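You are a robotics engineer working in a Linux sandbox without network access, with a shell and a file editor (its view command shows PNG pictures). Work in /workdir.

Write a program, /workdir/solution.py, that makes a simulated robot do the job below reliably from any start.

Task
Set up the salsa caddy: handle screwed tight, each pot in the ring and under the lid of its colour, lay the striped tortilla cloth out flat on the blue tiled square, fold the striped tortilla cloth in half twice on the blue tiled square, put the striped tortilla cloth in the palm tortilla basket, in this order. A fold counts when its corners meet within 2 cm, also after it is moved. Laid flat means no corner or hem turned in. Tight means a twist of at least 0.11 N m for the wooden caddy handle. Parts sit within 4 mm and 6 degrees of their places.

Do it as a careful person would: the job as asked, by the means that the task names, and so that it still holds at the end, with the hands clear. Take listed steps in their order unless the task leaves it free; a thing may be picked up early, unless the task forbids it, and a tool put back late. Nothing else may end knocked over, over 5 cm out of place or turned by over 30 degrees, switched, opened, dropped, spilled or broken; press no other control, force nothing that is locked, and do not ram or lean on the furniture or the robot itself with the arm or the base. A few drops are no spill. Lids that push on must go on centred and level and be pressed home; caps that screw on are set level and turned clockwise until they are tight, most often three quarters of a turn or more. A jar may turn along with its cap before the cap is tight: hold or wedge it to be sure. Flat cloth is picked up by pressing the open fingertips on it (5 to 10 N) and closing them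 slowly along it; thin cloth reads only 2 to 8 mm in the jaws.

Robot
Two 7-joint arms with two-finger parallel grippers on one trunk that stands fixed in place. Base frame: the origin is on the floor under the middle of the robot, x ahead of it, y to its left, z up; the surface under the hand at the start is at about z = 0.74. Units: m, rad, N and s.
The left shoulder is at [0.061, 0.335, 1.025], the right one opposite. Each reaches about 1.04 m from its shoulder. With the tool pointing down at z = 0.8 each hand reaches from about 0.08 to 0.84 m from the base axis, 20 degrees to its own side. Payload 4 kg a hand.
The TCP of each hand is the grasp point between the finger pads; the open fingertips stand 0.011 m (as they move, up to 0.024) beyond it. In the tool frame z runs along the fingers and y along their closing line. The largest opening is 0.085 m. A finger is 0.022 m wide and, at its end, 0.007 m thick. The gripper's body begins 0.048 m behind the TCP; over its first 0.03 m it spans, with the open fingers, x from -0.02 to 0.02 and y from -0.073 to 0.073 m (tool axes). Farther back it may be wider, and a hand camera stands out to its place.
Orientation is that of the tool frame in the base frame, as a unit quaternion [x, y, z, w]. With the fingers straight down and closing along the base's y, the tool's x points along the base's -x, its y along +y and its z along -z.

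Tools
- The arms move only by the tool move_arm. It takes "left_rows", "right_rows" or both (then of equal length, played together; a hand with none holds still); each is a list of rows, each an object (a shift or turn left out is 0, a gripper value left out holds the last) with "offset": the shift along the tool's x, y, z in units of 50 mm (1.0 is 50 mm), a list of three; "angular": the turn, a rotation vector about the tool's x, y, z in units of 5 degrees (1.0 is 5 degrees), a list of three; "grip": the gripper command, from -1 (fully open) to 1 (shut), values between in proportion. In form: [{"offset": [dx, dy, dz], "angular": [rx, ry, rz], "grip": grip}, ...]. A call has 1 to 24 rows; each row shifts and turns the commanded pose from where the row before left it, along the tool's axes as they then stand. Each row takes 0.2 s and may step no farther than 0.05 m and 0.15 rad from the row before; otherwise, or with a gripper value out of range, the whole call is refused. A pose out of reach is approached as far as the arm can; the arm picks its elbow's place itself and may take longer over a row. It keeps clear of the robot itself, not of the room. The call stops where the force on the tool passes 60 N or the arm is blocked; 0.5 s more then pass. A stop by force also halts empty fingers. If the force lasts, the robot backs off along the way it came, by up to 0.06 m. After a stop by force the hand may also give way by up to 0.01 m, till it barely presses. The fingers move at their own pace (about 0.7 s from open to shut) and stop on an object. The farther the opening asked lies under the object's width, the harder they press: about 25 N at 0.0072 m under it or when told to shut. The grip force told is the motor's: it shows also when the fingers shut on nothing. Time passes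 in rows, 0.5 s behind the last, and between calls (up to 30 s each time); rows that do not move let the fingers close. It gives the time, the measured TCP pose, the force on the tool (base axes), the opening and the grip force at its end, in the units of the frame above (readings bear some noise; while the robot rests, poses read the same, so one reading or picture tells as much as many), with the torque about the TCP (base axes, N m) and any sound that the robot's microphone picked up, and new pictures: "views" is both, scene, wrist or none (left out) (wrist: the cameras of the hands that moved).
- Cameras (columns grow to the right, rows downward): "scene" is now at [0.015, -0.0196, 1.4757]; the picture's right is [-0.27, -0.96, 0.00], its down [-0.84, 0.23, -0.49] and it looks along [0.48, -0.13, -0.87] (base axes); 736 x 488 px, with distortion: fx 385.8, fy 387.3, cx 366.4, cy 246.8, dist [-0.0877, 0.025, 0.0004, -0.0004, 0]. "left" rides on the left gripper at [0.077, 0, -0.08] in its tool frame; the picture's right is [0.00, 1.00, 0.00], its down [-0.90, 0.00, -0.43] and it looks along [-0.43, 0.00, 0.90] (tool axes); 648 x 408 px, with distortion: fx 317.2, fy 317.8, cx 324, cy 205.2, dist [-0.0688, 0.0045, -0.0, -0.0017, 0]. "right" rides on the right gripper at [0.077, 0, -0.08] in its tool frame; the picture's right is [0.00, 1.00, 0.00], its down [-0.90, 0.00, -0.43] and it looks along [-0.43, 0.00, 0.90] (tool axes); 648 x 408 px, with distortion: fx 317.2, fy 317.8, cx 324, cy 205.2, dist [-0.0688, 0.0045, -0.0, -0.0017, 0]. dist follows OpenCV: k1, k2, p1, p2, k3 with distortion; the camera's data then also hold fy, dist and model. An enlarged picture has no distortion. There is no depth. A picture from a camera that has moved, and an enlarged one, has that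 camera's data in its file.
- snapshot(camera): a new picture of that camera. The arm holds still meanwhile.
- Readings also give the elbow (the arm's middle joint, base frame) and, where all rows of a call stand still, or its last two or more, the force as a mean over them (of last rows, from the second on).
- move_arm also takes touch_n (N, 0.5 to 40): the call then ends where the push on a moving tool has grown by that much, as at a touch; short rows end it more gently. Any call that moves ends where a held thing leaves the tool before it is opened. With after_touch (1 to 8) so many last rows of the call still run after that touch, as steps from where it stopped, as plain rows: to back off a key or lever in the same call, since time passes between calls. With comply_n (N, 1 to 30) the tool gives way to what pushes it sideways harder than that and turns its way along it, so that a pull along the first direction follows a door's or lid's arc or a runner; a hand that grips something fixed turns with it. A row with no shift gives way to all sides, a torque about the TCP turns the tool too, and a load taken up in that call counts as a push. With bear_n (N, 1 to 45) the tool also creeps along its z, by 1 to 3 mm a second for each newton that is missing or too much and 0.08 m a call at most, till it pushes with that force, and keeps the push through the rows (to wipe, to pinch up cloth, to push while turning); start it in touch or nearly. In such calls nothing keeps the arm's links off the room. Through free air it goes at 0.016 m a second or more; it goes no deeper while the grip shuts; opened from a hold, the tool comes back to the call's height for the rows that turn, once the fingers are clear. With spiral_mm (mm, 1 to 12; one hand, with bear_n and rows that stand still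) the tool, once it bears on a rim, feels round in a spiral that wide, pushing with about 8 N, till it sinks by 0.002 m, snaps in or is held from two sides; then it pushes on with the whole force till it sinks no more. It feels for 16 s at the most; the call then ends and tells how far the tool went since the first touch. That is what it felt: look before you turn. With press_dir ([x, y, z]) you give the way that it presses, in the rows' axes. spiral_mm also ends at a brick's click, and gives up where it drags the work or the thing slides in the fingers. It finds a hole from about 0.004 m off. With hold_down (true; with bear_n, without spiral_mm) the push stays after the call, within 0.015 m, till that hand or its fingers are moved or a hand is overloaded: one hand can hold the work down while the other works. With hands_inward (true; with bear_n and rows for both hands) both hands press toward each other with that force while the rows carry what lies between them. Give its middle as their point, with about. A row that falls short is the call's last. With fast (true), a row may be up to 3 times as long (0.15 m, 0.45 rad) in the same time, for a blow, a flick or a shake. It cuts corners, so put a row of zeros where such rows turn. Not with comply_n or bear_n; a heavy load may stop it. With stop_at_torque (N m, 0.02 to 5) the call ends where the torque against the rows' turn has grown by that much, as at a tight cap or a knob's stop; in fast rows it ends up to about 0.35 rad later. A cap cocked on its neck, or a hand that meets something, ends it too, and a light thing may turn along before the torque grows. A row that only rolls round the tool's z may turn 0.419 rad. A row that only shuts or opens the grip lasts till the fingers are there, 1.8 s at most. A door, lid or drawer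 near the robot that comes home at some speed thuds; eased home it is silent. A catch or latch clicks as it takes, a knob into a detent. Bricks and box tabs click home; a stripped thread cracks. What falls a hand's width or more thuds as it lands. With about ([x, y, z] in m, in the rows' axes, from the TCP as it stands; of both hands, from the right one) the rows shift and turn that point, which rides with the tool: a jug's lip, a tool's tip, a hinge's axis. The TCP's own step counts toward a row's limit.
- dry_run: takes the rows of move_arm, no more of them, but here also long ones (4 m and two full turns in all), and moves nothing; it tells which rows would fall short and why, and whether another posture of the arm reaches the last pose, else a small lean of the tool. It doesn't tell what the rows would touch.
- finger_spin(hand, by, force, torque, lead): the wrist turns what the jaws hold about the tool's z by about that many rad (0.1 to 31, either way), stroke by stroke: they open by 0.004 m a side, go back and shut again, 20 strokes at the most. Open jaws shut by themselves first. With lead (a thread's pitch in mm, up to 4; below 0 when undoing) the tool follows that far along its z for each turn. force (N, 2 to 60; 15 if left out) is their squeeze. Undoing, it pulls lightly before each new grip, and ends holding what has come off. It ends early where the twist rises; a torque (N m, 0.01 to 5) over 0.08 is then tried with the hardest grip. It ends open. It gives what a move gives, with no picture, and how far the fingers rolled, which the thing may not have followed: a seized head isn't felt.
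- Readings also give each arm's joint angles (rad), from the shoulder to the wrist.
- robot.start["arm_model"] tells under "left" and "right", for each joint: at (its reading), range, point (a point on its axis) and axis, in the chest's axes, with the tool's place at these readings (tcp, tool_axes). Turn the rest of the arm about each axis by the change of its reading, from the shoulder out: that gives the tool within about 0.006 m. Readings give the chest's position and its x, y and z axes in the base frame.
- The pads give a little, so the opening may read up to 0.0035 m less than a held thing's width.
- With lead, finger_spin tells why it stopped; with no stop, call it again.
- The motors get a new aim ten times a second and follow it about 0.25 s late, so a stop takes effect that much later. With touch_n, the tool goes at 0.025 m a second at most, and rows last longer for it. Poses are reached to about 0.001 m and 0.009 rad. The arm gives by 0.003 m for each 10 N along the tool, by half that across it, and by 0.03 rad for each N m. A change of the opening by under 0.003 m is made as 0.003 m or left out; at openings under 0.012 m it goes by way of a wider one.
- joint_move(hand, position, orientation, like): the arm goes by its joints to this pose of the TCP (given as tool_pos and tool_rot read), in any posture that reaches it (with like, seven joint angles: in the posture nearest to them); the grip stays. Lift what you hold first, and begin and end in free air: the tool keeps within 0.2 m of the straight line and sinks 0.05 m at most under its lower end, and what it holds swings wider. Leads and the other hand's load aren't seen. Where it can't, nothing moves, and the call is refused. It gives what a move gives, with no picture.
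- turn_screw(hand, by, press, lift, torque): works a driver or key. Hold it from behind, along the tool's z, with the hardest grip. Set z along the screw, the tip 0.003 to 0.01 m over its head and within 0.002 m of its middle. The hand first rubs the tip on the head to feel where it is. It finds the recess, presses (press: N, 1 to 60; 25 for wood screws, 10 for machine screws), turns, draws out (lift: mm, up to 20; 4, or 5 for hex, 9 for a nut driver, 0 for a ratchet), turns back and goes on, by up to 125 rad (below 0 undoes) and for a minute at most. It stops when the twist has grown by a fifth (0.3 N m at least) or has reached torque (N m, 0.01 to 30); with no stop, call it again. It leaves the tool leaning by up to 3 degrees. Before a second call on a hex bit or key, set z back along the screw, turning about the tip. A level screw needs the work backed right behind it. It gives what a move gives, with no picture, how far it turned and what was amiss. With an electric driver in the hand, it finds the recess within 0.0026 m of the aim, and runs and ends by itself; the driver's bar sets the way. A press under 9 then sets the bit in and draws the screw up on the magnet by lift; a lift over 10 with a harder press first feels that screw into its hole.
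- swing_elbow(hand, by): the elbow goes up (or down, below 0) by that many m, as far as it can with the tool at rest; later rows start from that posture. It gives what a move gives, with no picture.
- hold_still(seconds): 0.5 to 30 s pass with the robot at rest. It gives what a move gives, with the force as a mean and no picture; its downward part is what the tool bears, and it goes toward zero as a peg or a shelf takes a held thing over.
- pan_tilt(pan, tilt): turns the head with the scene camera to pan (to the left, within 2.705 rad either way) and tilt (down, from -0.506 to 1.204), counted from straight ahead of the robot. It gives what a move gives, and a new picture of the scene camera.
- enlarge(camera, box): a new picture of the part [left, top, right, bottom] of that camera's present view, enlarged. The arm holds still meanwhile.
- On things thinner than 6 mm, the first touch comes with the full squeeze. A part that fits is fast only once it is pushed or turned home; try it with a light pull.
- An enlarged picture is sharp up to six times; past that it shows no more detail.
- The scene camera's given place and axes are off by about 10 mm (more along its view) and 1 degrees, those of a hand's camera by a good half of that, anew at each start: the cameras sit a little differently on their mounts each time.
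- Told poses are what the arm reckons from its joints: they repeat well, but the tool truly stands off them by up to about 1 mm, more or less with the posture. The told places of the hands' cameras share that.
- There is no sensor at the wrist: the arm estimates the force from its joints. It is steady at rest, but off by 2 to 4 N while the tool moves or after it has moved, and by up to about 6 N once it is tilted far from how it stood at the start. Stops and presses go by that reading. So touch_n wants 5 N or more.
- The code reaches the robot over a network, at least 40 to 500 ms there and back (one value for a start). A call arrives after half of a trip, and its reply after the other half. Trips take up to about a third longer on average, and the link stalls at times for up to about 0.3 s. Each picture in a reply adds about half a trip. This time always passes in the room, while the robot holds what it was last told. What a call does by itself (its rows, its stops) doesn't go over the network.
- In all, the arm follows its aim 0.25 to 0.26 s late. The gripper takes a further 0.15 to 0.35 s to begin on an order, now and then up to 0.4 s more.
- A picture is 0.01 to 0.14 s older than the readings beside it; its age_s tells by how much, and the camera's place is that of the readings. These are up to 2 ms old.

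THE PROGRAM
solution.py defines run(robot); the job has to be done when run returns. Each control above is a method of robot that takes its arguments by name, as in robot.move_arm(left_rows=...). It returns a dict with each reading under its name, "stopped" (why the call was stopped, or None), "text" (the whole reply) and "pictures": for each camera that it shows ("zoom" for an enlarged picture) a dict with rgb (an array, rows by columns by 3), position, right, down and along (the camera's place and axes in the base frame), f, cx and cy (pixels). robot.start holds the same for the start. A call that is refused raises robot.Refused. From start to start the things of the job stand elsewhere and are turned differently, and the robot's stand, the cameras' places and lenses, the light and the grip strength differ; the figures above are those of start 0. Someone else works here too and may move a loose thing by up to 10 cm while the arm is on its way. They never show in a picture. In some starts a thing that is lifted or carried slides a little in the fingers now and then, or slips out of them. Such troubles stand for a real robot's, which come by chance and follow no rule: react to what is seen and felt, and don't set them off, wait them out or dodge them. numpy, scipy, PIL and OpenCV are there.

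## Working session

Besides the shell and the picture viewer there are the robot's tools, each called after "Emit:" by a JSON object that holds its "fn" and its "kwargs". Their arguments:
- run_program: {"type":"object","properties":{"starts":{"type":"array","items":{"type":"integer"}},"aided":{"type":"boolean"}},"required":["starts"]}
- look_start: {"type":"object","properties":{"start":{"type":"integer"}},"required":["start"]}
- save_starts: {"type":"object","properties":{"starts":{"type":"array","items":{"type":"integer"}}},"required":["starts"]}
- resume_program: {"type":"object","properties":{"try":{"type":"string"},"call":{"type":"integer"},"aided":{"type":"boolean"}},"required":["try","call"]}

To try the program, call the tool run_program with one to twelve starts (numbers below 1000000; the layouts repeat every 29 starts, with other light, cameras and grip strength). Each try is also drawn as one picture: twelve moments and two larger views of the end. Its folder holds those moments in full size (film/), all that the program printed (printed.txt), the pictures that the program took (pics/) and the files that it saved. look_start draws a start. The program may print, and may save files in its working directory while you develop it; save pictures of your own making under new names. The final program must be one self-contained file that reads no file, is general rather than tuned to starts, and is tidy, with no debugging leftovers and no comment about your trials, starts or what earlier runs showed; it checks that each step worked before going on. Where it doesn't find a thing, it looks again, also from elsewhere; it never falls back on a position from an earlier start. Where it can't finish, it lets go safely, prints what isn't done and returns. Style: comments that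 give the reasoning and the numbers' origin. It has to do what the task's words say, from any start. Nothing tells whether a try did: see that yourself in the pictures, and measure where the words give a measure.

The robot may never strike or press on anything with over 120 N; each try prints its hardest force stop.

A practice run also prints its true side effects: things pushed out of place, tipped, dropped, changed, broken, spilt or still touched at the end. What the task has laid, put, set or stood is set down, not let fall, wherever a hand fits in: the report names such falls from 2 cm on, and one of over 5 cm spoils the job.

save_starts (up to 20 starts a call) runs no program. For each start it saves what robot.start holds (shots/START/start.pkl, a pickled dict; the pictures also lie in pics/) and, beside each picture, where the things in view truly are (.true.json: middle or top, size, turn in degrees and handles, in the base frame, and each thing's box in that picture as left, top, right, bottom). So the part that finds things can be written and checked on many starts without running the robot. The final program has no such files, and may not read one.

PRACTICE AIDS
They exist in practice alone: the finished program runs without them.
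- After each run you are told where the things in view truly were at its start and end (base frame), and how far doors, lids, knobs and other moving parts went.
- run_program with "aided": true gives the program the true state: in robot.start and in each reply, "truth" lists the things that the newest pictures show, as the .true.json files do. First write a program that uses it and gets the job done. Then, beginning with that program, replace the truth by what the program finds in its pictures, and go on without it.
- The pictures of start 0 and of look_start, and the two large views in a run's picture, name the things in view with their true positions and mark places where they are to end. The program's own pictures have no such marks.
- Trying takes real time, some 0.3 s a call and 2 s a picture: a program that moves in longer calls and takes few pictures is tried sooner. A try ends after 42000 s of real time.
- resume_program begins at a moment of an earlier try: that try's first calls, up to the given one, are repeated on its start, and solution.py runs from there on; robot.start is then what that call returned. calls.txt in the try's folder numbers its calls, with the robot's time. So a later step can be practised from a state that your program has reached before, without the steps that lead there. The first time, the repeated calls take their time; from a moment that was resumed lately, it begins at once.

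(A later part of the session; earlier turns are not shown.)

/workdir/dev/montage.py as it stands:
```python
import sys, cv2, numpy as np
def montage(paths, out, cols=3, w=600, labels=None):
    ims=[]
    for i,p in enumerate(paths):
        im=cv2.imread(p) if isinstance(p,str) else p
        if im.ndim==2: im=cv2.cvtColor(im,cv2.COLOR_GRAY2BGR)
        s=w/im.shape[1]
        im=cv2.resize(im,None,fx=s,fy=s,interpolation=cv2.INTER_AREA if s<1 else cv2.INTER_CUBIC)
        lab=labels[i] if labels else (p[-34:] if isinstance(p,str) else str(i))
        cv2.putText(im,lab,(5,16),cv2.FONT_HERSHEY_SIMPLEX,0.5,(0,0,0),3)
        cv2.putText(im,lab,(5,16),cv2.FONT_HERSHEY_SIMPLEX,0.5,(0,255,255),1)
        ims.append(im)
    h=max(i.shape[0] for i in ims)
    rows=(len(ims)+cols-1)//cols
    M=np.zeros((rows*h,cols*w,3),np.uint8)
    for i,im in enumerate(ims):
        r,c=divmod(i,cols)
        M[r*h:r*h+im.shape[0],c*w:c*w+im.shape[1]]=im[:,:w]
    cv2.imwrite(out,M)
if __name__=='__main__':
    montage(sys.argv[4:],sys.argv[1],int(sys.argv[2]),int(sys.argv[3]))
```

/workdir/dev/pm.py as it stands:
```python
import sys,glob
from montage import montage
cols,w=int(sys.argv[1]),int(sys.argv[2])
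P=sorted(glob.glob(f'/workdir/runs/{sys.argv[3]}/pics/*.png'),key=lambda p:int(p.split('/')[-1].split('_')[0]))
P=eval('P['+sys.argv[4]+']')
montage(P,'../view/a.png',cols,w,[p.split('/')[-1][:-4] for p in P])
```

Emit:
{"fn": "resume_program", "kwargs": {"try": "016_start24", "call": 83, "aided": true}}

```text
start 24: the program ran to its end; ended at 328 s after 53 calls; force stops 0; side effects: none; picture: runs/018_start24/film.png
truly, at the start (base frame, m): stone caddy base middle [0.603, -0.378, 0.756], turned -107.0 degrees; red salsa pot middle [0.461, -0.173, 0.765], turned 123.0 degrees; red pot lid middle [0.323, -0.286, 0.763], turned -90.0 degrees; green salsa pot middle [0.274, -0.446, 0.767], turned -102.0 degrees; green pot lid middle [0.322, -0.364, 0.763], turned -90.0 degrees; white cream pot middle [0.402, -0.365, 0.769], turned -90.0 degrees; white pot lid middle [0.323, -0.208, 0.763], turned -90.0 degrees; wooden caddy handle middle [0.392, -0.443, 0.81], turned -90.0 degrees; striped tortilla cloth middle [0.652, 0.429, 0.758], its own corners [[0.774, 0.419, 0.741], [0.714, 0.461, 0.747], [0.612, 0.415, 0.741], [0.701, 0.394, 0.767]], 20% lying open; blue tiled square top [0.465, 0.03, 0.74], turned 90.0 degrees; tortilla basket top [0.385, 0.345, 0.745], turned -89.0 degrees; palm tortilla basket middle [0.385, 0.345, 0.76], turned -89.0 degrees; purple prep board middle [0.362, -0.322, 0.744], turned -90.0 degrees; caddy leaflet middle [0.848, 0.004, 0.873], turned -97.0 degrees
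truly, at the end (base frame, m): stone caddy base middle [0.603, -0.378, 0.756], turned -107.0 degrees; red salsa pot middle [0.461, -0.173, 0.765], turned 123.0 degrees; red pot lid middle [0.323, -0.286, 0.763], turned -90.0 degrees; green salsa pot middle [0.274, -0.446, 0.767], turned -102.0 degrees; green pot lid middle [0.322, -0.364, 0.763], turned -90.0 degrees; white cream pot middle [0.402, -0.365, 0.769], turned -90.0 degrees; white pot lid middle [0.323, -0.208, 0.763], turned -90.0 degrees; wooden caddy handle middle [0.392, -0.443, 0.81], turned -90.0 degrees; striped tortilla cloth middle [0.373, 0.343, 0.748], its own corners [[0.301, 0.41, 0.749], [0.302, 0.41, 0.751], [0.303, 0.413, 0.746], [0.302, 0.409, 0.747]], 26% lying open; blue tiled square top [0.465, 0.03, 0.74], turned 90.0 degrees; tortilla basket top [0.389, 0.345, 0.745], turned -88.0 degrees; palm tortilla basket middle [0.389, 0.345, 0.76], turned -88.0 degrees; purple prep board middle [0.362, -0.322, 0.744], turned -90.0 degrees
```

```bash
cd /workdir/dev; R=$(ls -d ../runs/* | tail -1); echo $R; grep -vE "^  #" $R/out.txt | cut -c1-520; python3 pm.py 5 380 $(basename $R) '-18:'
```

```text
../runs/018_start24
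NOTE look 1 open 0.99 sides [293. 290. 292. 295.] blunt [3. 3. 4. 5.] 0.99 [[-139, -144, 4], [-140, 145, 1], [151, 150, 5], [155, -146, 1]]
NOTE basket 0.1297 [0.381  0.3375] 0.0349
NOTE pair [ 0.4726  0.0295 -1.5606  0.2523  0.004 ] (0, 0) 0.015
NOTE pinch [0.0019, 0.0019] [21.1, 21.5]
NOTE lifted [0.0019, 0.0019]
NOTE look 2 open 0.52 sides [293. 150. 298. 150.] blunt [1. 5. 6. 1.] 0.49 [[-150, 85, 2], [-145, 92, 1], [146, 92, 8], [145, 87, 4]]
NOTE pair [0.4653 0.0416 0.0277 0.1081 0.004 ] (0, 0) 0.0142
NOTE pinch [0.0034, 0.0023] [8.7, 21.9]
NOTE lifted [0.0034, 0.0023]
NOTE look 3 open 0.26 sides [151. 149. 155. 147.] blunt [2. 8. 6. 4.] 0.27 [[-75, 74, 4], [-73, 75, 7], [-60, 82, 1], [-74, 68, 1]]
NOTE basket 0.129 [0.381  0.3375] 0.0349
NOTE pair [0.5419 0.0357 0.0497 0.1068 0.004 ] (0, 0) 0.0142
NOTE pinch [0.0042, 0.003] [21.2, 21.8]
NOTE lifted [0.0034, 0.0027]
NOTE {'name': 'striped tortilla cloth', 'centre': [0.373, 0.343, 0.748], 'corners': [[0.303, 0.413, 0.746], [0.304, 0.265, 0.757], [0.45, 0.269, 0.753], [0.446, 0.416, 0.756]], 'top_z': 0.758, 'own_corners': [[0.301, 0.41, 0.749], [0.302, 0.41, 0.751], [0.303, 0.413, 0.746], [0.302, 0.409, 0.747]], 'lies_open': 0.26} [[-0.07741367169096357, 0.07521634041189965], [-0.07641428086394447, 0.07518144091519714], [-0.07531019154681788, 0.07814471389955194], [-0.07644918036064698, 0.07418205008817805]]
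```

View /workdir/view/a.png

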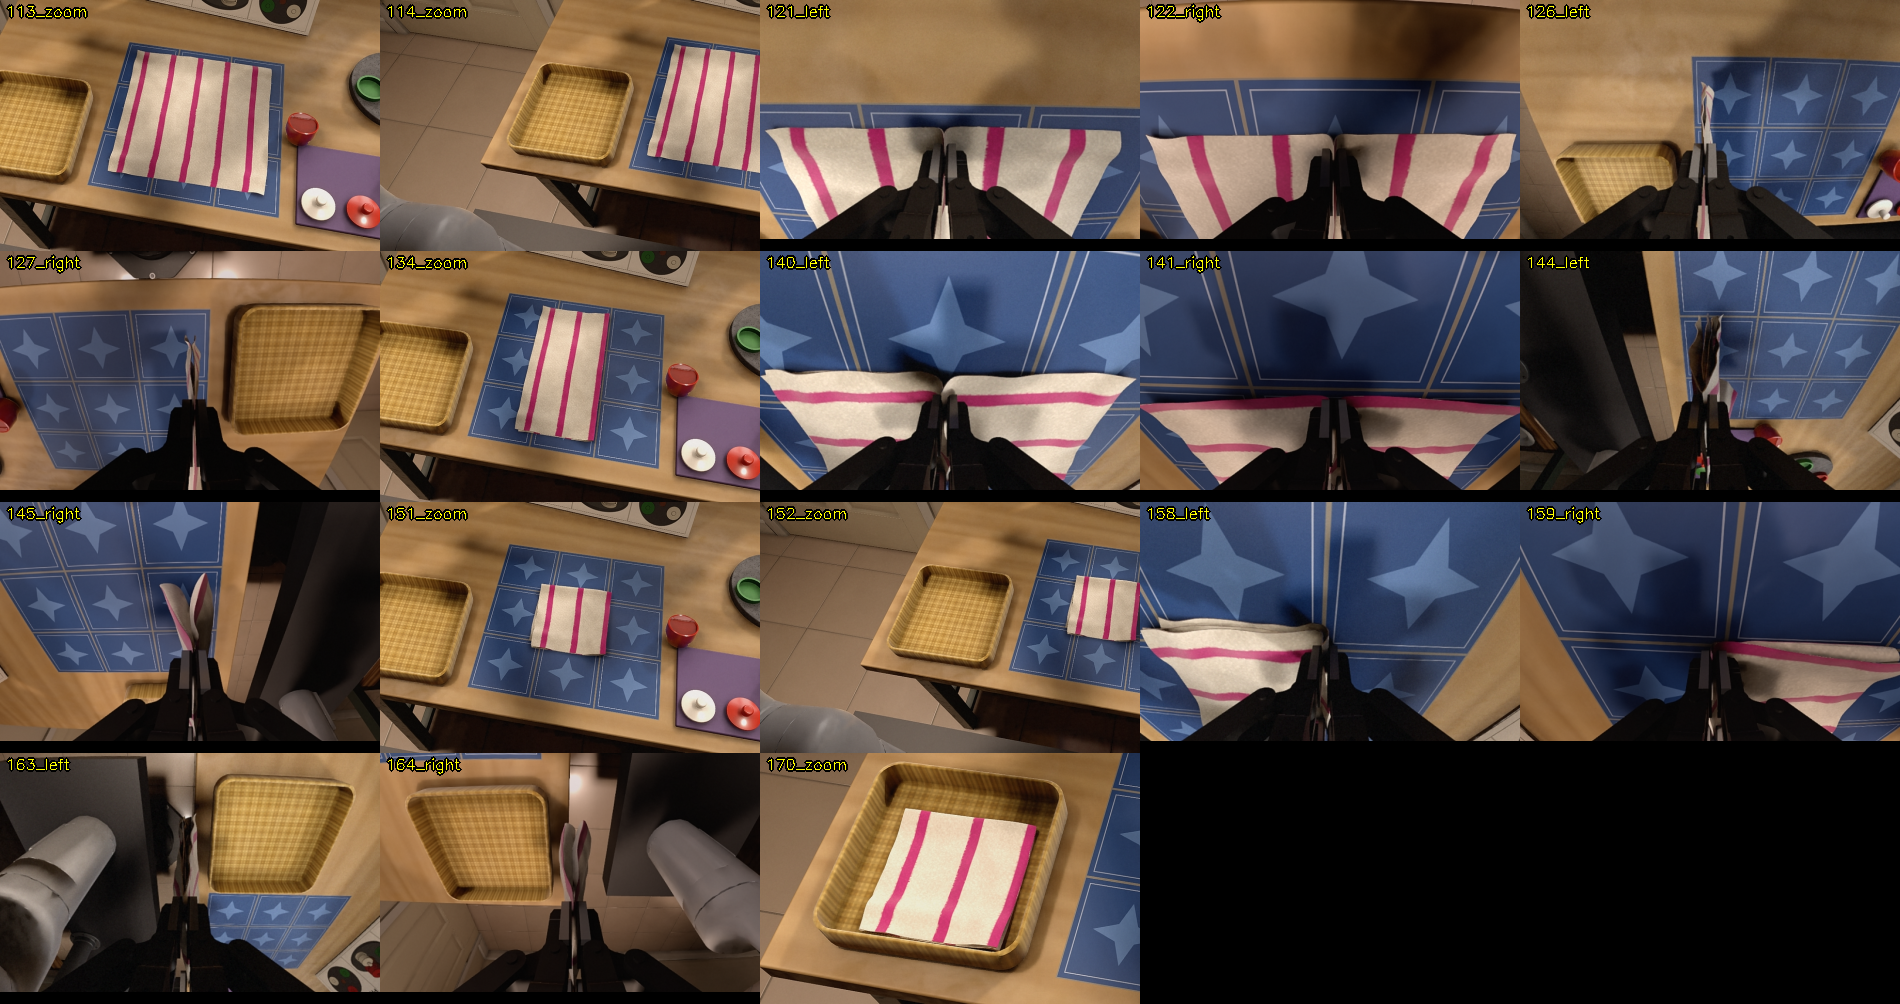

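```bash
cd /workdir/dev && wc -l src/*.py && cat build.py dbg.py && cat src/00_head.py src/10_camera.py
```

```text
  145 src/00_head.py
  148 src/10_camera.py
  209 src/20_motion.py
  224 src/30_parts.py
  294 src/40_caddy.py
  187 src/50_sheet.py
  137 src/55_grip.py
  263 src/60_cloth.py
   32 src/90_main.py
 1639 total
import glob,sys
def source(extra=()):
    return ''.join(open(f).read() for f in sorted(glob.glob('/workdir/dev/src/*.py'))).rstrip('\n')+'\n'+''.join('\n'+open(f).read() for f in extra)
if __name__=='__main__':
    open('/workdir/dev/sol.py','w').write(source())
    open('/workdir/solution.py','w').write(source(sys.argv[1:]))
    compile(open('/workdir/solution.py').read(),'solution.py','exec')
# ---- debug wrapper (development only)
import time as _time, pickle as _pickle, builtins as _b, traceback as _tb
np.set_printoptions(precision=4,suppress=True,linewidth=200)
TRUTH={}
def log(*a):
    with open('out.txt','a') as f: _b.print(*a,file=f)
_call=Rig.call
_n=[0]; _t0=_time.time()
def _note(r,name,args):
    for x in r.get('truth') or []: TRUTH[x['name']]=x
    with open('log.pkl','ab') as f:
        _pickle.dump((_n[0],name,{k:v for k,v in r.items() if k!='pictures'}),f)
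def _dcall(self,control,**k):
    t=_time.time()
    try: r=_call(self,control,**k)
    except Trouble as e:
        log('   REFUSED',control,e); raise
    _n[0]+=1
    _note(r,control,k)
    if 'left_tool_pos' in r and control not in('snapshot','enlarge'):
        hs=[h for h in HANDS if h+'_rows' in k or k.get('hand')==h]
        extra=[l for l in r['text'].split('\n') if not l.startswith(('left_','right_','chest','head','clock','truth','stopped','left joints allow','right joints allow'))]
        opts={a:b for a,b in k.items() if not a.endswith('_rows') and a not in('position','orientation','like')}
        log(f"  #{_n[0]} {control} t={r['clock']} real={_time.time()-_t0:.0f}",opts or '',*[f"{h[0]}[{len(k.get(h+'_rows',()))}] p={r[h+'_tool_pos']} F={r[h+'_ft_force']} Mz={r[h+'_moment'][2]} o={r[h+'_opening']} g={r[h+'_finger_force']} q7={r[h+'_joint angles'][6]} e={r[h+'_elbow']}" for h in hs],r['stopped'] or '',extra or '')
    else: log(f"  #{_n[0]} {control}",k.get('camera',''))
    return r
Rig.call=_dcall
_init=Rig.__init__
def _dinit(self,robot):
    _init(self,robot); _note(robot.start,'start',{})
Rig.__init__=_dinit
def keep(name,obj): _pickle.dump(obj,open(name+'.pkl','wb'))
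NAME={'red pot':'red salsa pot','green pot':'green salsa pot','white pot':'white cream pot','red lid':'red pot lid','green lid':'green pot lid','white lid':'white pot lid','brown handle':'wooden caddy handle'}
HALF={'pot':.021,'lid':.015,'handle':.062}
def perr(p):
    t=TRUTH.get(NAME.get(str(p)))
    s=f"{p} s{p.support:.2f} t{np.degrees(p.tilt):.0f}"
    return s+(f"/{t['tilt']} e{((p.at(HALF[p.kind])-t['centre'])*1e3).round(1)}" if t else f" {p.foot}")
def note(tag,*a):
    log('NOTE',tag,*[perr(x) if isinstance(x,Part) and tag!='seat' else (round(float(x),4) if isinstance(x,(float,np.floating)) else x) for x in a])
def print(*a): log('PRINT',*a)
_lay=Layout.__init__
def _dlay(self,*a):
    _lay(self,*a); t=TRUTH.get('stone caddy base')
    log('NOTE layout stud',((self.stud-t['centre'])[:2]*1e3).round(1) if t else self.stud,' | '.join(perr(t) if t.kind!='ring' else '%.2f'%t.support for t in self.tops.values()),'H %.2f'%self.handle.support,'loose',*['%s%s%.2f'%(p.colour[0],p.kind[0],p.support) for p in self.loose.values()])
Layout.__init__=_dlay
ROUNDS=12; _k=[0]; PEEK=False
def own(): return np.array(TRUTH['striped tortilla cloth']['own_corners'])
def keep_look(view):
    _k[0]+=1; keep('look%02d'%_k[0],('',view.picture,TRUTH.get('striped tortilla cloth')))
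def note_sheet(job,s):
    t=TRUTH.get('striped tortilla cloth')
    log('NOTE look',_k[0],'open %.2f sides %s blunt %s'%(s.open,(s.sides*1e3).round(),(s.blunt*1e3).round()) if s else None,*((t['lies_open'],(np.c_[job.square.local(own()),own()[:,2]-TABLE]*1000).round().astype(int).tolist()) if t else ()))
def peek(rig):
    if PEEK: [rig.snap(h) for h in HANDS]
"""Set up the salsa caddy, then spread, fold and put away the tortilla cloth."""
import functools
import itertools

import cv2
import numpy as np
from scipy import ndimage
from scipy.optimize import least_squares
from scipy.spatial.transform import Rotation

cv2.setNumThreads(1)

TABLE = 0.74                # height of the work top, from the task
UP = np.array([0.0, 0.0, 1.0])
HANDS = ("left", "right")
SIDE = {"left": 1, "right": -1}


class Trouble(Exception):
    """A step did not work; the message says what was seen or felt."""


class Slipped(Trouble):
    """What a hand held has left it."""


# ---------------------------------------------------------------- geometry

def unit(v):
    v = np.asarray(v, float)
    return v / np.maximum(np.linalg.norm(v, axis=-1, keepdims=True), 1e-12)


def dist(a, b):
    """Distance in the plane of the table."""
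    return float(np.hypot(a[0] - b[0], a[1] - b[1]))


def heading(v):
    return float(np.arctan2(v[1], v[0]))


def toward(angle):
    return np.array([np.cos(angle), np.sin(angle)])


def wrap(angle, period=2 * np.pi):
    return (angle + period / 2) % period - period / 2


def above(xy, height):
    """The point that stands `height` over the table at xy."""
    xy = np.asarray(xy, float)[..., :2]
    return np.concatenate([xy, np.full(xy.shape[:-1] + (1,), TABLE + height)], axis=-1)


def turned(rotvec):
    return Rotation.from_rotvec(rotvec).as_matrix()


def rotvec_of(matrix):
    return Rotation.from_matrix(matrix).as_rotvec()


def swing(a, b):
    """Rotation vector of the shortest turn that takes direction a to b."""
    axis = np.cross(a, b)
    return unit(axis) * np.arctan2(np.linalg.norm(axis), np.dot(a, b))


class Frame:
    """A place and a turn on the table."""

    def __init__(self, centre, yaw=0.0):
        self.centre, self.yaw = np.array(centre[:2], float), float(yaw)
        self.axes = np.array([toward(yaw), toward(yaw + np.pi / 2)])

    def world(self, local):
        return self.centre + np.asarray(local, float) @ self.axes

    def local(self, point):
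        return (np.asarray(point, float)[..., :2] - self.centre) @ self.axes.T


class Chart:
    """A map of a part of the table: rows run along the frame's x, columns along its y."""

    def __init__(self, frame, x_range, y_range, cell):
        self.frame, self.cell = frame, cell
        self.origin = np.array([x_range[0], y_range[0]])
        grid = np.meshgrid(np.arange(*x_range, cell), np.arange(*y_range, cell), indexing="ij")
        self.xy = frame.world(np.stack(grid, axis=-1)).astype(np.float32)

    def point(self, row_col):
        return self.frame.world(self.origin + np.asarray(row_col, float) * self.cell)

    def index(self, point):
        return (self.frame.local(point) - self.origin) / self.cell

    def read(self, layer, points):
        """Values of a layer of this chart at points of the table; 0 outside it."""
        where = np.moveaxis(self.index(points), -1, 0)
        return ndimage.map_coordinates(layer.astype(np.float32, copy=False), where, order=1)


def disc(radius):
    return cv2.getStructuringElement(cv2.MORPH_ELLIPSE, (2 * radius + 1, 2 * radius + 1))


def opened(mask, radius):
    return cv2.morphologyEx(mask.astype(np.uint8), cv2.MORPH_OPEN, disc(radius)) > 0


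def closed(mask, radius):
    return cv2.morphologyEx(mask.astype(np.uint8), cv2.MORPH_CLOSE, disc(radius)) > 0


def grown(mask, radius):
    return cv2.dilate(mask.astype(np.uint8), disc(radius)) > 0


def main_blob(mask, weight=None):
    """The connected part of a mask that holds the most weight (the most cells, if none)."""
    labels, count = ndimage.label(mask)
    if count == 0:
        return mask
    sums = ndimage.sum(mask if weight is None else weight, labels, np.arange(1, count + 1))
    return labels == 1 + np.argmax(sums)


def outline(mask):
    """(row, column) points round the largest blob of a mask."""
    contours, _ = cv2.findContours(mask.astype(np.uint8), cv2.RETR_EXTERNAL, cv2.CHAIN_APPROX_NONE)
    return max(contours, key=cv2.contourArea)[:, 0, ::-1]


def bounding_box(points, near_yaw=0.0):
    """Smallest rectangle round points: its frame (within 45 degrees of near_yaw) and its sides."""
    _, _, angle = cv2.minAreaRect(np.asarray(points * 1000, np.float32))
    frame = Frame((0, 0), near_yaw + wrap(np.radians(angle) - near_yaw, np.pi / 2))
    local = frame.local(points)
    low, high = local.min(axis=0), local.max(axis=0)
    return Frame(frame.world((low + high) / 2), frame.yaw), high - low


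# ---------------------------------------------------------------- cameras

# What the open fingers hide of a hand camera's picture (left half, pixels; the right half
# mirrors it), with room for the camera sitting 6 mm off its place.
FINGER_OUTLINE = np.array([[0, 328], [70, 322], [155, 238], [222, 238], [236, 320], [208, 408], [0, 408]])
WOOD = np.array([1.0, 0.8, 0.56], np.float32)   # the table's colour, as measured; white is then about 1.2


def balanced(rgb):
    """The picture with its exposure and colour cast taken out: the bare table is the grey card."""
    pixels = rgb[::3, ::3].reshape(-1, 3).astype(np.float32)
    red, green, blue = pixels.T
    wood = (red > 1.08 * green) & (red < 1.6 * green) & (green > 1.15 * blue) & (green < 1.9 * blue) & (green > 70)
    gain = WOOD / np.median(pixels[wood], axis=0) if wood.mean() > 0.02 else 0.6 / pixels.mean()
    return rgb * np.float32(gain)


class View:
    """A picture and the camera that took it. `mount` corrects the told pose of the camera:
    a shift and a rotation vector, both in the camera's own axes."""

    def __init__(self, picture, camera, mount=np.zeros(6)):
        self.picture, self.camera = picture, camera
        u, _, vt = np.linalg.svd(np.array([picture["right"], picture["down"], picture["along"]]).T)
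        self.pos = np.asarray(picture["position"]) + u @ vt @ mount[:3]
        self.rot = u @ vt @ turned(mount[3:6])
        self.focal = np.array([picture["f"], picture.get("fy", picture["f"])])
        self.middle = np.array([picture["cx"], picture["cy"]]) - 0.5    # from pixel edges to centres
        self.lens = np.asarray(picture.get("dist", np.zeros(5)), float)

    def rgb(self):
        return balanced(self.picture["rgb"])

    def free(self):
        """1 where the picture is clear of its border and of the hand's own fingers."""
        free = np.zeros(self.rgb.shape[:2], np.float32)
        free[2:-2, 2:-2] = 1
        if self.camera != "scene":
            mirrored = FINGER_OUTLINE * [-1, 1] + [free.shape[1], 0]
            cv2.fillPoly(free, [FINGER_OUTLINE, mirrored], 0)
        return free

    def project(self, points):
        local = (np.asarray(points) - self.pos) @ self.rot
        depth = np.maximum(local[..., 2], 1e-3)
        x, y = local[..., 0] / depth, local[..., 1] / depth
        k1, k2, p1, p2, k3 = self.lens
        r2 = np.minimum(x * x + y * y, 3.0)     # the polynomial is void outside the picture
        radial = 1 + r2 * (k1 + r2 * (k2 + r2 * k3))
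        bent = (x * radial + 2 * p1 * x * y + p2 * (r2 + 2 * x * x),
                y * radial + 2 * p2 * x * y + p1 * (r2 + 2 * y * y))
        return np.stack(bent, axis=-1) * self.focal + self.middle

    def at_pixels(self, pixels, image=None):
        """Bilinear samples of the picture (or of a layer made from it); 0 outside it."""
        image = self.rgb if image is None else image
        grid = np.clip(pixels, -9, 9999).astype(np.float32).reshape(len(pixels), -1, 2)
        return cv2.remap(image, grid, None, cv2.INTER_LINEAR).reshape(pixels.shape[:-1] + image.shape[2:])

    def shows(self, pixels):
        return self.at_pixels(pixels, self.free) > 0.99

    def draw(self, chart, height=0.0, image=None):
        """The chart as this picture shows it at a height over the table, and where it shows it."""
        pixels = self.project(above(chart.xy, height))
        return self.at_pixels(pixels, image), self.shows(pixels)


# ---------------------------------------------------------------- the tiled square

SQUARE = 0.35               # side of the tiled square: three by three tiles with a star each
TILE = SQUARE / 3
STARS = np.array(list(itertools.product((-TILE, 0, TILE), repeat=2)))


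def find_square(view):
    """Rough frame of the tiled square: the one large blue patch on the table."""
    chart = Chart(Frame((0, 0)), (0.1, 1.1), (-0.7, 0.7), 0.004)
    rgb, seen = view.draw(chart)
    red, green, blue = np.moveaxis(rgb, -1, 0)
    for blueness in (1.25, 1.05, 0.9):      # floor and walls in a wide view upset the grey card
        mask = seen & (blue > blueness * red + 0.015) & (green > (0.65 + 0.3 * blueness) * red)
        labels, count = ndimage.label(opened(closed(mask, 3), 12))
        for label in range(1, count + 1):
            frame, sides = bounding_box(chart.xy[labels == label])
            if np.all(np.abs(sides - SQUARE) < 0.04):
                return frame
    return None


def star_pixels(view, square):
    """Which of the nine stars the picture shows, and at which pixels."""
    cell, half, search = 0.001, 37, 55
    angles = np.arange(8) * np.pi / 4
    points = np.where(np.arange(8) % 2, 13.4, 35.0)[:, None] * toward(angles).T     # mm, as printed
    fine = np.zeros((8 * (2 * half + 1),) * 2, np.float32)
    cv2.fillPoly(fine, [np.round((points + half + 0.5) * 8 * 16 - 8).astype(np.int32)], 1, shift=4)
    pattern = cv2.resize(fine, None, fx=1 / 8, fy=1 / 8, interpolation=cv2.INTER_AREA)
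    found, pixels = [], []
    for number, star in enumerate(STARS):
        span = (-(half + search) * cell, (half + search + 0.5) * cell)
        chart = Chart(Frame(square.world(star), square.yaw), span, span, cell)
        rgb, seen = view.draw(chart)
        light = np.log(rgb[..., 1] + 0.04)
        light -= cv2.GaussianBlur(light, (0, 0), 5)        # takes out the arms' shadows
        match = cv2.matchTemplate(light, pattern - cv2.GaussianBlur(pattern, (0, 0), 5), cv2.TM_CCOEFF_NORMED)
        row, col = np.unravel_index(np.argmax(match[1:-1, 1:-1]), match[2:, 2:].shape)
        near = match[row:row + 3, col:col + 3]
        tips = np.round(points + (row, col) + half + 1).astype(int)
        if near[1, 1] < 0.75 or not seen[tips[:, 0], tips[:, 1]].all():
            continue
        shift = [(a - c) / (2 * (a - 2 * b + c)) for a, b, c in (near[:, 1], near[1])]
        found.append(number)
        pixels.append(view.project(above(chart.point(np.add((row, col), shift) + half + 1), 0)))
    return np.array(found, int), np.reshape(pixels, (-1, 2))


def calibrate(views, square):
    """Fit the square's frame and each camera's mount to the stars in the views.
    A hand's mount comes out because it looks from sides that lie half a turn apart."""
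    cameras = ("scene",) + HANDS
    # How far the task says things are off: the head's mount 10 mm and 1 degree, the hands' a good
    # half of that, and each arm as a whole (the last three of a camera's nine numbers) 1 mm.
    spread = np.concatenate([np.repeat([0.01 * scale, 0.018 * scale, 0.001], 3) for scale in (1, 0.6, 0.6)])

    def unpack(x):
        return Frame(x[:2], x[2]), dict(zip(cameras, x[3:].reshape(3, 9)))

    def misfit(x):
        frame, mounts = unpack(x)
        errors = [(View(view.picture, view.camera, mounts[view.camera])
                   .project(above(frame.world(STARS[found]), 0) + mounts[view.camera][6:]) - pixels).ravel()
                  for view, (found, pixels) in zip(views, sightings)]
        return np.concatenate(errors + [0.5 * x[3:] / spread])

    x = np.concatenate([square.centre, [square.yaw], np.zeros(27)])
    for _ in range(3):
        square, mounts = unpack(x)
        sightings = [star_pixels(View(view.picture, view.camera, mounts[view.camera]), square) for view in views]
        x = least_squares(misfit, x, loss="soft_l1", f_scale=2.0, x_scale=0.01).x
    errors = misfit(x)[:-len(spread)]
    if len(errors) < 40 or np.median(np.abs(errors)) > 2:       # a good fit leaves under 1 pixel
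        raise Trouble("the stars of the tiled square were not made out")
    return unpack(x)
```

```bash
cd /workdir/dev && cat src/20_motion.py src/90_main.py y3.py z6.py resumed.py
```

```text
# ---------------------------------------------------------------- arms

OPEN = 0.085                # largest opening of a gripper
ROW_TIME = 0.2
CAMERA_AT = np.array([0.077, 0.0, -0.08])       # a hand's camera, in its tool frame
SHOULDER = {hand: np.array([0.06, 0.33 * SIDE[hand], 1.025]) for hand in HANDS}
WRIST_BACK = 0.31           # from the TCP back to the wrist's bend (arm_model)
WRIST_RANGE = (0.26, 0.725)     # from the shoulder: the elbow's ends give 0.243 and 0.735


def pointing_down(yaw, lean=(0, 0, 0)):
    """Tool orientation with the fingers down and closing across the direction `yaw`. The camera
    stands on the side opposite to `yaw` and looks that way. `lean` is a further rotation vector."""
    return turned(lean) @ turned(yaw * UP) @ np.diag([-1.0, 1.0, -1.0])


def fingertips(opening):
    """How far the fingertips stand beyond the TCP: they swing on 57 mm links, from 0.024 m shut
    to 0.011 m open."""
    return 0.024 - 0.057 + np.sqrt(0.057 ** 2 - ((opening - 0.012) / 2) ** 2)


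def yaw_and_lean(rot):
    lean = swing(-UP, rot[:, 2])
    return heading(-(turned(-lean) @ rot)[:, 0]), lean


def wrist_turn(hand, pos, yaw):
    """About how far from the middle of its range (+-3.05) the last joint stands at this yaw."""
    return wrap(yaw - np.pi - heading(np.asarray(pos)[:2] - SHOULDER[hand][:2]))


def within_reach(hand, place, rot, carried=(0, 0, 0), level_jaws=False):
    """The pose that has the tool's point `carried` at `place`, leaning from `rot` only as far as
    the arm's reach demands. With level_jaws it leans about the closing line, so that both
    fingertips stay at one height."""
    axis = rot[:, 1] if level_jaws else unit(np.cross(place - SHOULDER[hand], UP))
    angles = np.arange(-90, 91) * 0.01
    rots = turned(angles[:, None] * axis) @ rot
    reach = np.linalg.norm(place - rots @ np.add(carried, (0, 0, WRIST_BACK)) - SHOULDER[hand], axis=1)
    best = rots[np.argmin(1000 * np.abs(reach - np.clip(reach, *WRIST_RANGE)) + np.abs(angles))]
    return place - best @ carried, best


def reaching(hand, pos, yaw, lean=(0, 0, 0)):
    return within_reach(hand, pos, pointing_down(yaw, lean))


def looking(hand, eye, yaw=np.pi, lean=(0, 0, 0)):
    """The pose that puts the hand's camera at `eye`. Tipped by 0.25 rad, the part of its picture
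    that the fingers leave free is centred on what lies straight below; `lean` turns it from there."""
    return within_reach(hand, eye, pointing_down(yaw, lean) @ turned([0, 0.25, 0]), CAMERA_AT)


class Leg:
    """One straight stretch of a move. poses: {hand: (position, orientation) or None to stay};
    opening: of those hands' jaws, set at once, or (from, to) to go there evenly."""

    def __init__(self, poses, speed=0.22, opening=None, rows=1):
        self.poses, self.speed, self.opening, self.rows = poses, speed, opening, rows


class Rig:
    """The robot's controls, in terms of poses in the base frame."""

    def __init__(self, robot):
        self.robot, self.state = robot, robot.start
        self.mounts = {camera: np.zeros(6) for camera in ("scene",) + HANDS}
        self.head = robot.start["pictures"].get("scene")

    def call(self, control, **arguments):
        try:
            reply = getattr(self.robot, control)(**arguments)
        except self.robot.Refused as refusal:
            raise Trouble(f"{control} was refused: {refusal}") from None
        if "left_tool_pos" in reply:
            self.state = reply
        return reply

    def pos(self, hand):
        return np.array(self.state[f"{hand}_tool_pos"])

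    def rot(self, hand):
        return Rotation.from_quat(self.state[f"{hand}_tool_rot"]).as_matrix()

    def opening(self, hand):
        return self.state[f"{hand}_opening"]

    def force(self, hand):
        return np.array(self.state.get(f"{hand}_mean force", self.state[f"{hand}_ft_force"]))

    def shifted(self, hand, shift):
        return self.pos(hand) + shift, self.rot(hand)

    def raised(self, hand, height):
        """The present pose, moved up to `height` over the table if it is lower."""
        return self.shifted(hand, UP * max(0.0, TABLE + height - self.pos(hand)[2]))

    def rows(self, legs):
        """The rows of move_arm for these legs. Position, yaw and lean change evenly, and the yaw
        goes the way round that stays within the last joint's range."""
        hands = [hand for hand in HANDS if any(hand in leg.poses for leg in legs)]
        rows, now = {hand: [] for hand in hands}, {}
        for hand in hands:
            pos, (yaw, lean) = self.pos(hand), yaw_and_lean(self.rot(hand))
            by_joint = np.pi + heading(pos - SHOULDER[hand]) - SIDE[hand] * self.state[f"{hand}_joint angles"][6]
            now[hand] = np.concatenate([pos, [by_joint + wrap(yaw - by_joint)], lean])
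        for leg in legs:
            goal, count = dict(now), leg.rows
            for hand, pose in leg.poses.items():
                if pose is None:
                    continue
                yaw, lean = yaw_and_lean(pose[1])
                middle = np.pi + heading(pose[0] - SHOULDER[hand])
                yaw = now[hand][3] + wrap(yaw - now[hand][3])
                if abs(yaw - middle) > np.pi and abs(yaw - now[hand][3]) > 0.3:
                    yaw = middle + wrap(yaw - middle)
                goal[hand] = np.concatenate([pose[0], [yaw], lean])
                change = goal[hand] - now[hand]
                count = max(count, np.linalg.norm(change[:3]) / (leg.speed * ROW_TIME),
                            np.linalg.norm(change[3:]) / 0.13)      # a row may turn 0.15 rad
            count = int(np.ceil(count))
            for hand in hands:
                steps = np.linspace(now[hand], goal[hand], count + 1)
                for number, (a, b) in enumerate(zip(steps, steps[1:]), 1):
                    rot = pointing_down(a[3], a[4:])
                    row = {"offset": (rot.T @ (b[:3] - a[:3]) / 0.05).tolist(),
                           "angular": (rotvec_of(rot.T @ pointing_down(b[3], b[4:])) / np.radians(5)).tolist()}
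                    if leg.opening is not None and hand in leg.poses:
                        first, last = np.broadcast_to(leg.opening, 2)
                        width = first + (last - first) * number / count
                        row["grip"] = float(np.clip(1 - 2 * width / OPEN, -1, 1))
                    rows[hand].append(row)
            now = goal
        return rows

    def move(self, *legs, **options):
        """Run the legs. Returns whether a stop that was asked for (touch_n, stop_at_torque)
        ended them; any other stop, or a pose out of reach, raises Trouble."""
        rows = self.rows(legs)
        for first in range(0, len(next(iter(rows.values()))), 24):
            reply = self.call("move_arm", **{f"{hand}_rows": part[first:first + 24] for hand, part in rows.items()},
                              **options)
            if reply["stopped"] and "asked" in reply["stopped"]:
                return True
            if reply["stopped"]:
                raise (Slipped if "left the tool" in reply["stopped"] else Trouble)(reply["stopped"])
            if "out of reach" in reply["text"]:
                raise Trouble("a pose was out of reach")
        return False

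    def go(self, hand, pose=None, speed=0.22, opening=None, rows=1, **options):
        return self.move(Leg({hand: pose}, speed, opening, rows), **options)

    def can_move(self, *legs):
        """Whether the arms can follow these legs (at most 24 rows are asked about, spread evenly)."""
        merged = {}
        for hand, rows in self.rows(legs).items():
            merged[f"{hand}_rows"] = []
            for group in np.array_split(np.arange(len(rows)), min(24, len(rows))):
                shift, rot = np.zeros(3), np.eye(3)
                for number in group:
                    shift = shift + rot @ rows[number]["offset"]
                    rot = rot @ turned(np.radians(5) * np.array(rows[number]["angular"]))
                merged[f"{hand}_rows"].append({"offset": shift.tolist(),
                                               "angular": (rotvec_of(rot) / np.radians(5)).tolist()})
        return "would fall short" not in self.call("dry_run", **merged)["text"]

    def home(self, hand):
        """High up beside the work, the elbow straight up, the last joint in mid-range."""
        if self.pos(hand)[2] < TABLE + 0.22:
            self.go(hand, reaching(hand, above(self.pos(hand), 0.24), *yaw_and_lean(self.rot(hand))))
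        self.call("joint_move", hand=hand, position=[0.46, 0.40 * SIDE[hand], TABLE + 0.31],
                  orientation=Rotation.from_matrix(pointing_down(np.pi)).as_quat().tolist(),
                  like=[-0.17, 0.27, 0.0, 1.55, 0.0, 1.3, 0.17])

    def unwind(self, hand):
        """Work close to the shoulder winds the first joints up toward their ends; undo that."""
        angles = self.state[f"{hand}_joint angles"]
        if abs(angles[0]) > 1.5 or abs(angles[2]) > 0.7:
            self.home(hand)

    def snap(self, camera):
        return View(self.call("snapshot", camera=camera)["pictures"][camera], camera, self.mounts[camera])

    def look(self, poses):
        """Take the open hands to these poses; returns their cameras' views."""
        self.move(Leg(poses, opening=OPEN))
        return [self.snap(hand) for hand in poses]

    def look_from(self, hand, xy, height, yaw=np.pi, lean=(0, 0, 0)):
        return self.look({hand: looking(hand, above(xy, height), yaw, lean)})[0]

    def turn_head(self, xy):
        """Aim the scene camera, which stands 0.74 m over the table, at a point on it."""
        tilt = min(np.arctan2(0.74, np.hypot(*xy[:2])), 1.2)
        self.head = self.call("pan_tilt", pan=heading(xy), tilt=float(tilt))["pictures"]["scene"]
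        return View(self.head, "scene", self.mounts["scene"])

    def zoom(self, xy, radius):
        """The scene camera's enlarged view of the table within `radius` of xy."""
        ring = above(xy[:2] + radius * toward(np.arange(8) * np.pi / 4).T, 0.02)
        pixels = View(self.head, "scene", self.mounts["scene"]).project(ring)
        size = np.array(self.head["rgb"].shape[1::-1])
        low, high = np.clip(pixels.min(axis=0), 0, size - 60), np.clip(pixels.max(axis=0), 60, size)
        box = [int(value) for value in (*low, *high)]
        return View(self.call("enlarge", camera="scene", box=box)["pictures"]["zoom"], "scene", self.mounts["scene"])


# ---------------------------------------------------------------- the job

def find_workplace(rig):
    """Find the tiled square with the head, then use its stars to calibrate all three cameras."""
    for hand in HANDS:
        rig.home(hand)
    for aim in ((0.5, 0.0), (0.5, 0.25), (0.5, -0.25), (0.8, 0.0)):
        square = find_square(rig.turn_head(np.array(aim)))
        if square:
            break
    else:
        raise Trouble("the blue tiled square was not seen")
    rig.turn_head(square.world((0, 0.05)))
    views = [rig.zoom(square.centre, 0.25)]
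    for hand in HANDS:
        views += [rig.look_from(hand, square.world((x, y * SIDE[hand])), height, np.pi + turn * SIDE[hand])
                  for x, y, height, turn in ((0, 0.03, 0.4, 1.57), (0, 0.15, 0.36, 0), (0.04, 0, 0.3, 0),
                                             (0, -0.15, 0.36, 0), (0, 0, 0.4, -1.57))]
        rig.home(hand)
    square, rig.mounts = calibrate(views, square)
    return square


def persist(step, *arguments, tries=4):
    """Run a step, which looks anew each time, until it works."""
    for left in range(tries - 1, -1, -1):
        try:
            return step(*arguments)
        except Trouble as trouble:
            print(f"{step.__name__}: {trouble}")
            if not left:
                raise
def run(robot):
    rig=Rig(robot)
    try:
        square=persist(find_workplace,rig); keep('cal',(square.centre,square.yaw,rig.mounts,TRUTH)); log('NOTE square',(square.centre-TRUTH['blue tiled square']['top'][:2])*1e3,square.yaw)
        caddy=Caddy(rig,square)
        persist(caddy.mount_handle)
        for kind in ('pot','lid'):
            for colour in COLOURS: persist(caddy.place,kind,colour,tries=3)
    except Exception: log(_tb.format_exc())
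    for n in ['stone caddy base',*NAME.values()]: log('END',n,TRUTH[n]['centre'],TRUTH[n]['tilt'],TRUTH[n]['foot_top_z'])
PEEK=True
def run(robot):
    rig,sq=resumed(robot)
    try:
        c=ClothJob(rig,sq,np.array(TRUTH['stone caddy base']['centre'][:2]))
        s=c.look(); note_sheet(c,s); c.look_at_basket()
        c.fold(s,False); s=c.look(); note_sheet(c,s)
        c.fold(s,True); s=c.look(); note_sheet(c,s)
        c.put_away(s); c.stand_back(); rig.zoom(c.basket.frame.centre,0.15); log('NOTE',TRUTH['striped tortilla cloth'],c.basket.frame.local(own()).tolist())
    except Exception: log(_tb.format_exc())
def resumed(robot):
    rig=Rig(robot); square=Frame([0.46530299480728454, 0.029589734910035734],0.0009734296419947157); rig.mounts={k:np.array(v) for k,v in {'scene': [0.0008810449791691686, -0.0010987716378137898, 0.007821962287215616, -0.0037119398181369306, 0.004789937112769997, -0.011244423691133557, -5.147960682157534e-05, -5.007927656834728e-07, 5.866829977908213e-05], 'left': [0.004722369810589233, 0.00042094266435745744, -0.010027978202724969, 0.004356797201927966, -0.007119257307569112, -0.003336581220657433, 0.00012229457770516946, 1.7791056696460548e-05, -0.0002668087262461602], 'right': [-0.0007887417277837372, -0.002294407819052783, -0.0027012834991797107, 0.004860491576000945, -0.008859956478375564, 0.006955252079485525, -7.077321122444167e-05, -1.7290253430420457e-05, -5.414773355179307e-05]}.items()}
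    keep('cal',(square.centre,square.yaw,rig.mounts,TRUTH)); rig.turn_head(square.world((0,0.05)))
    return rig,square
```

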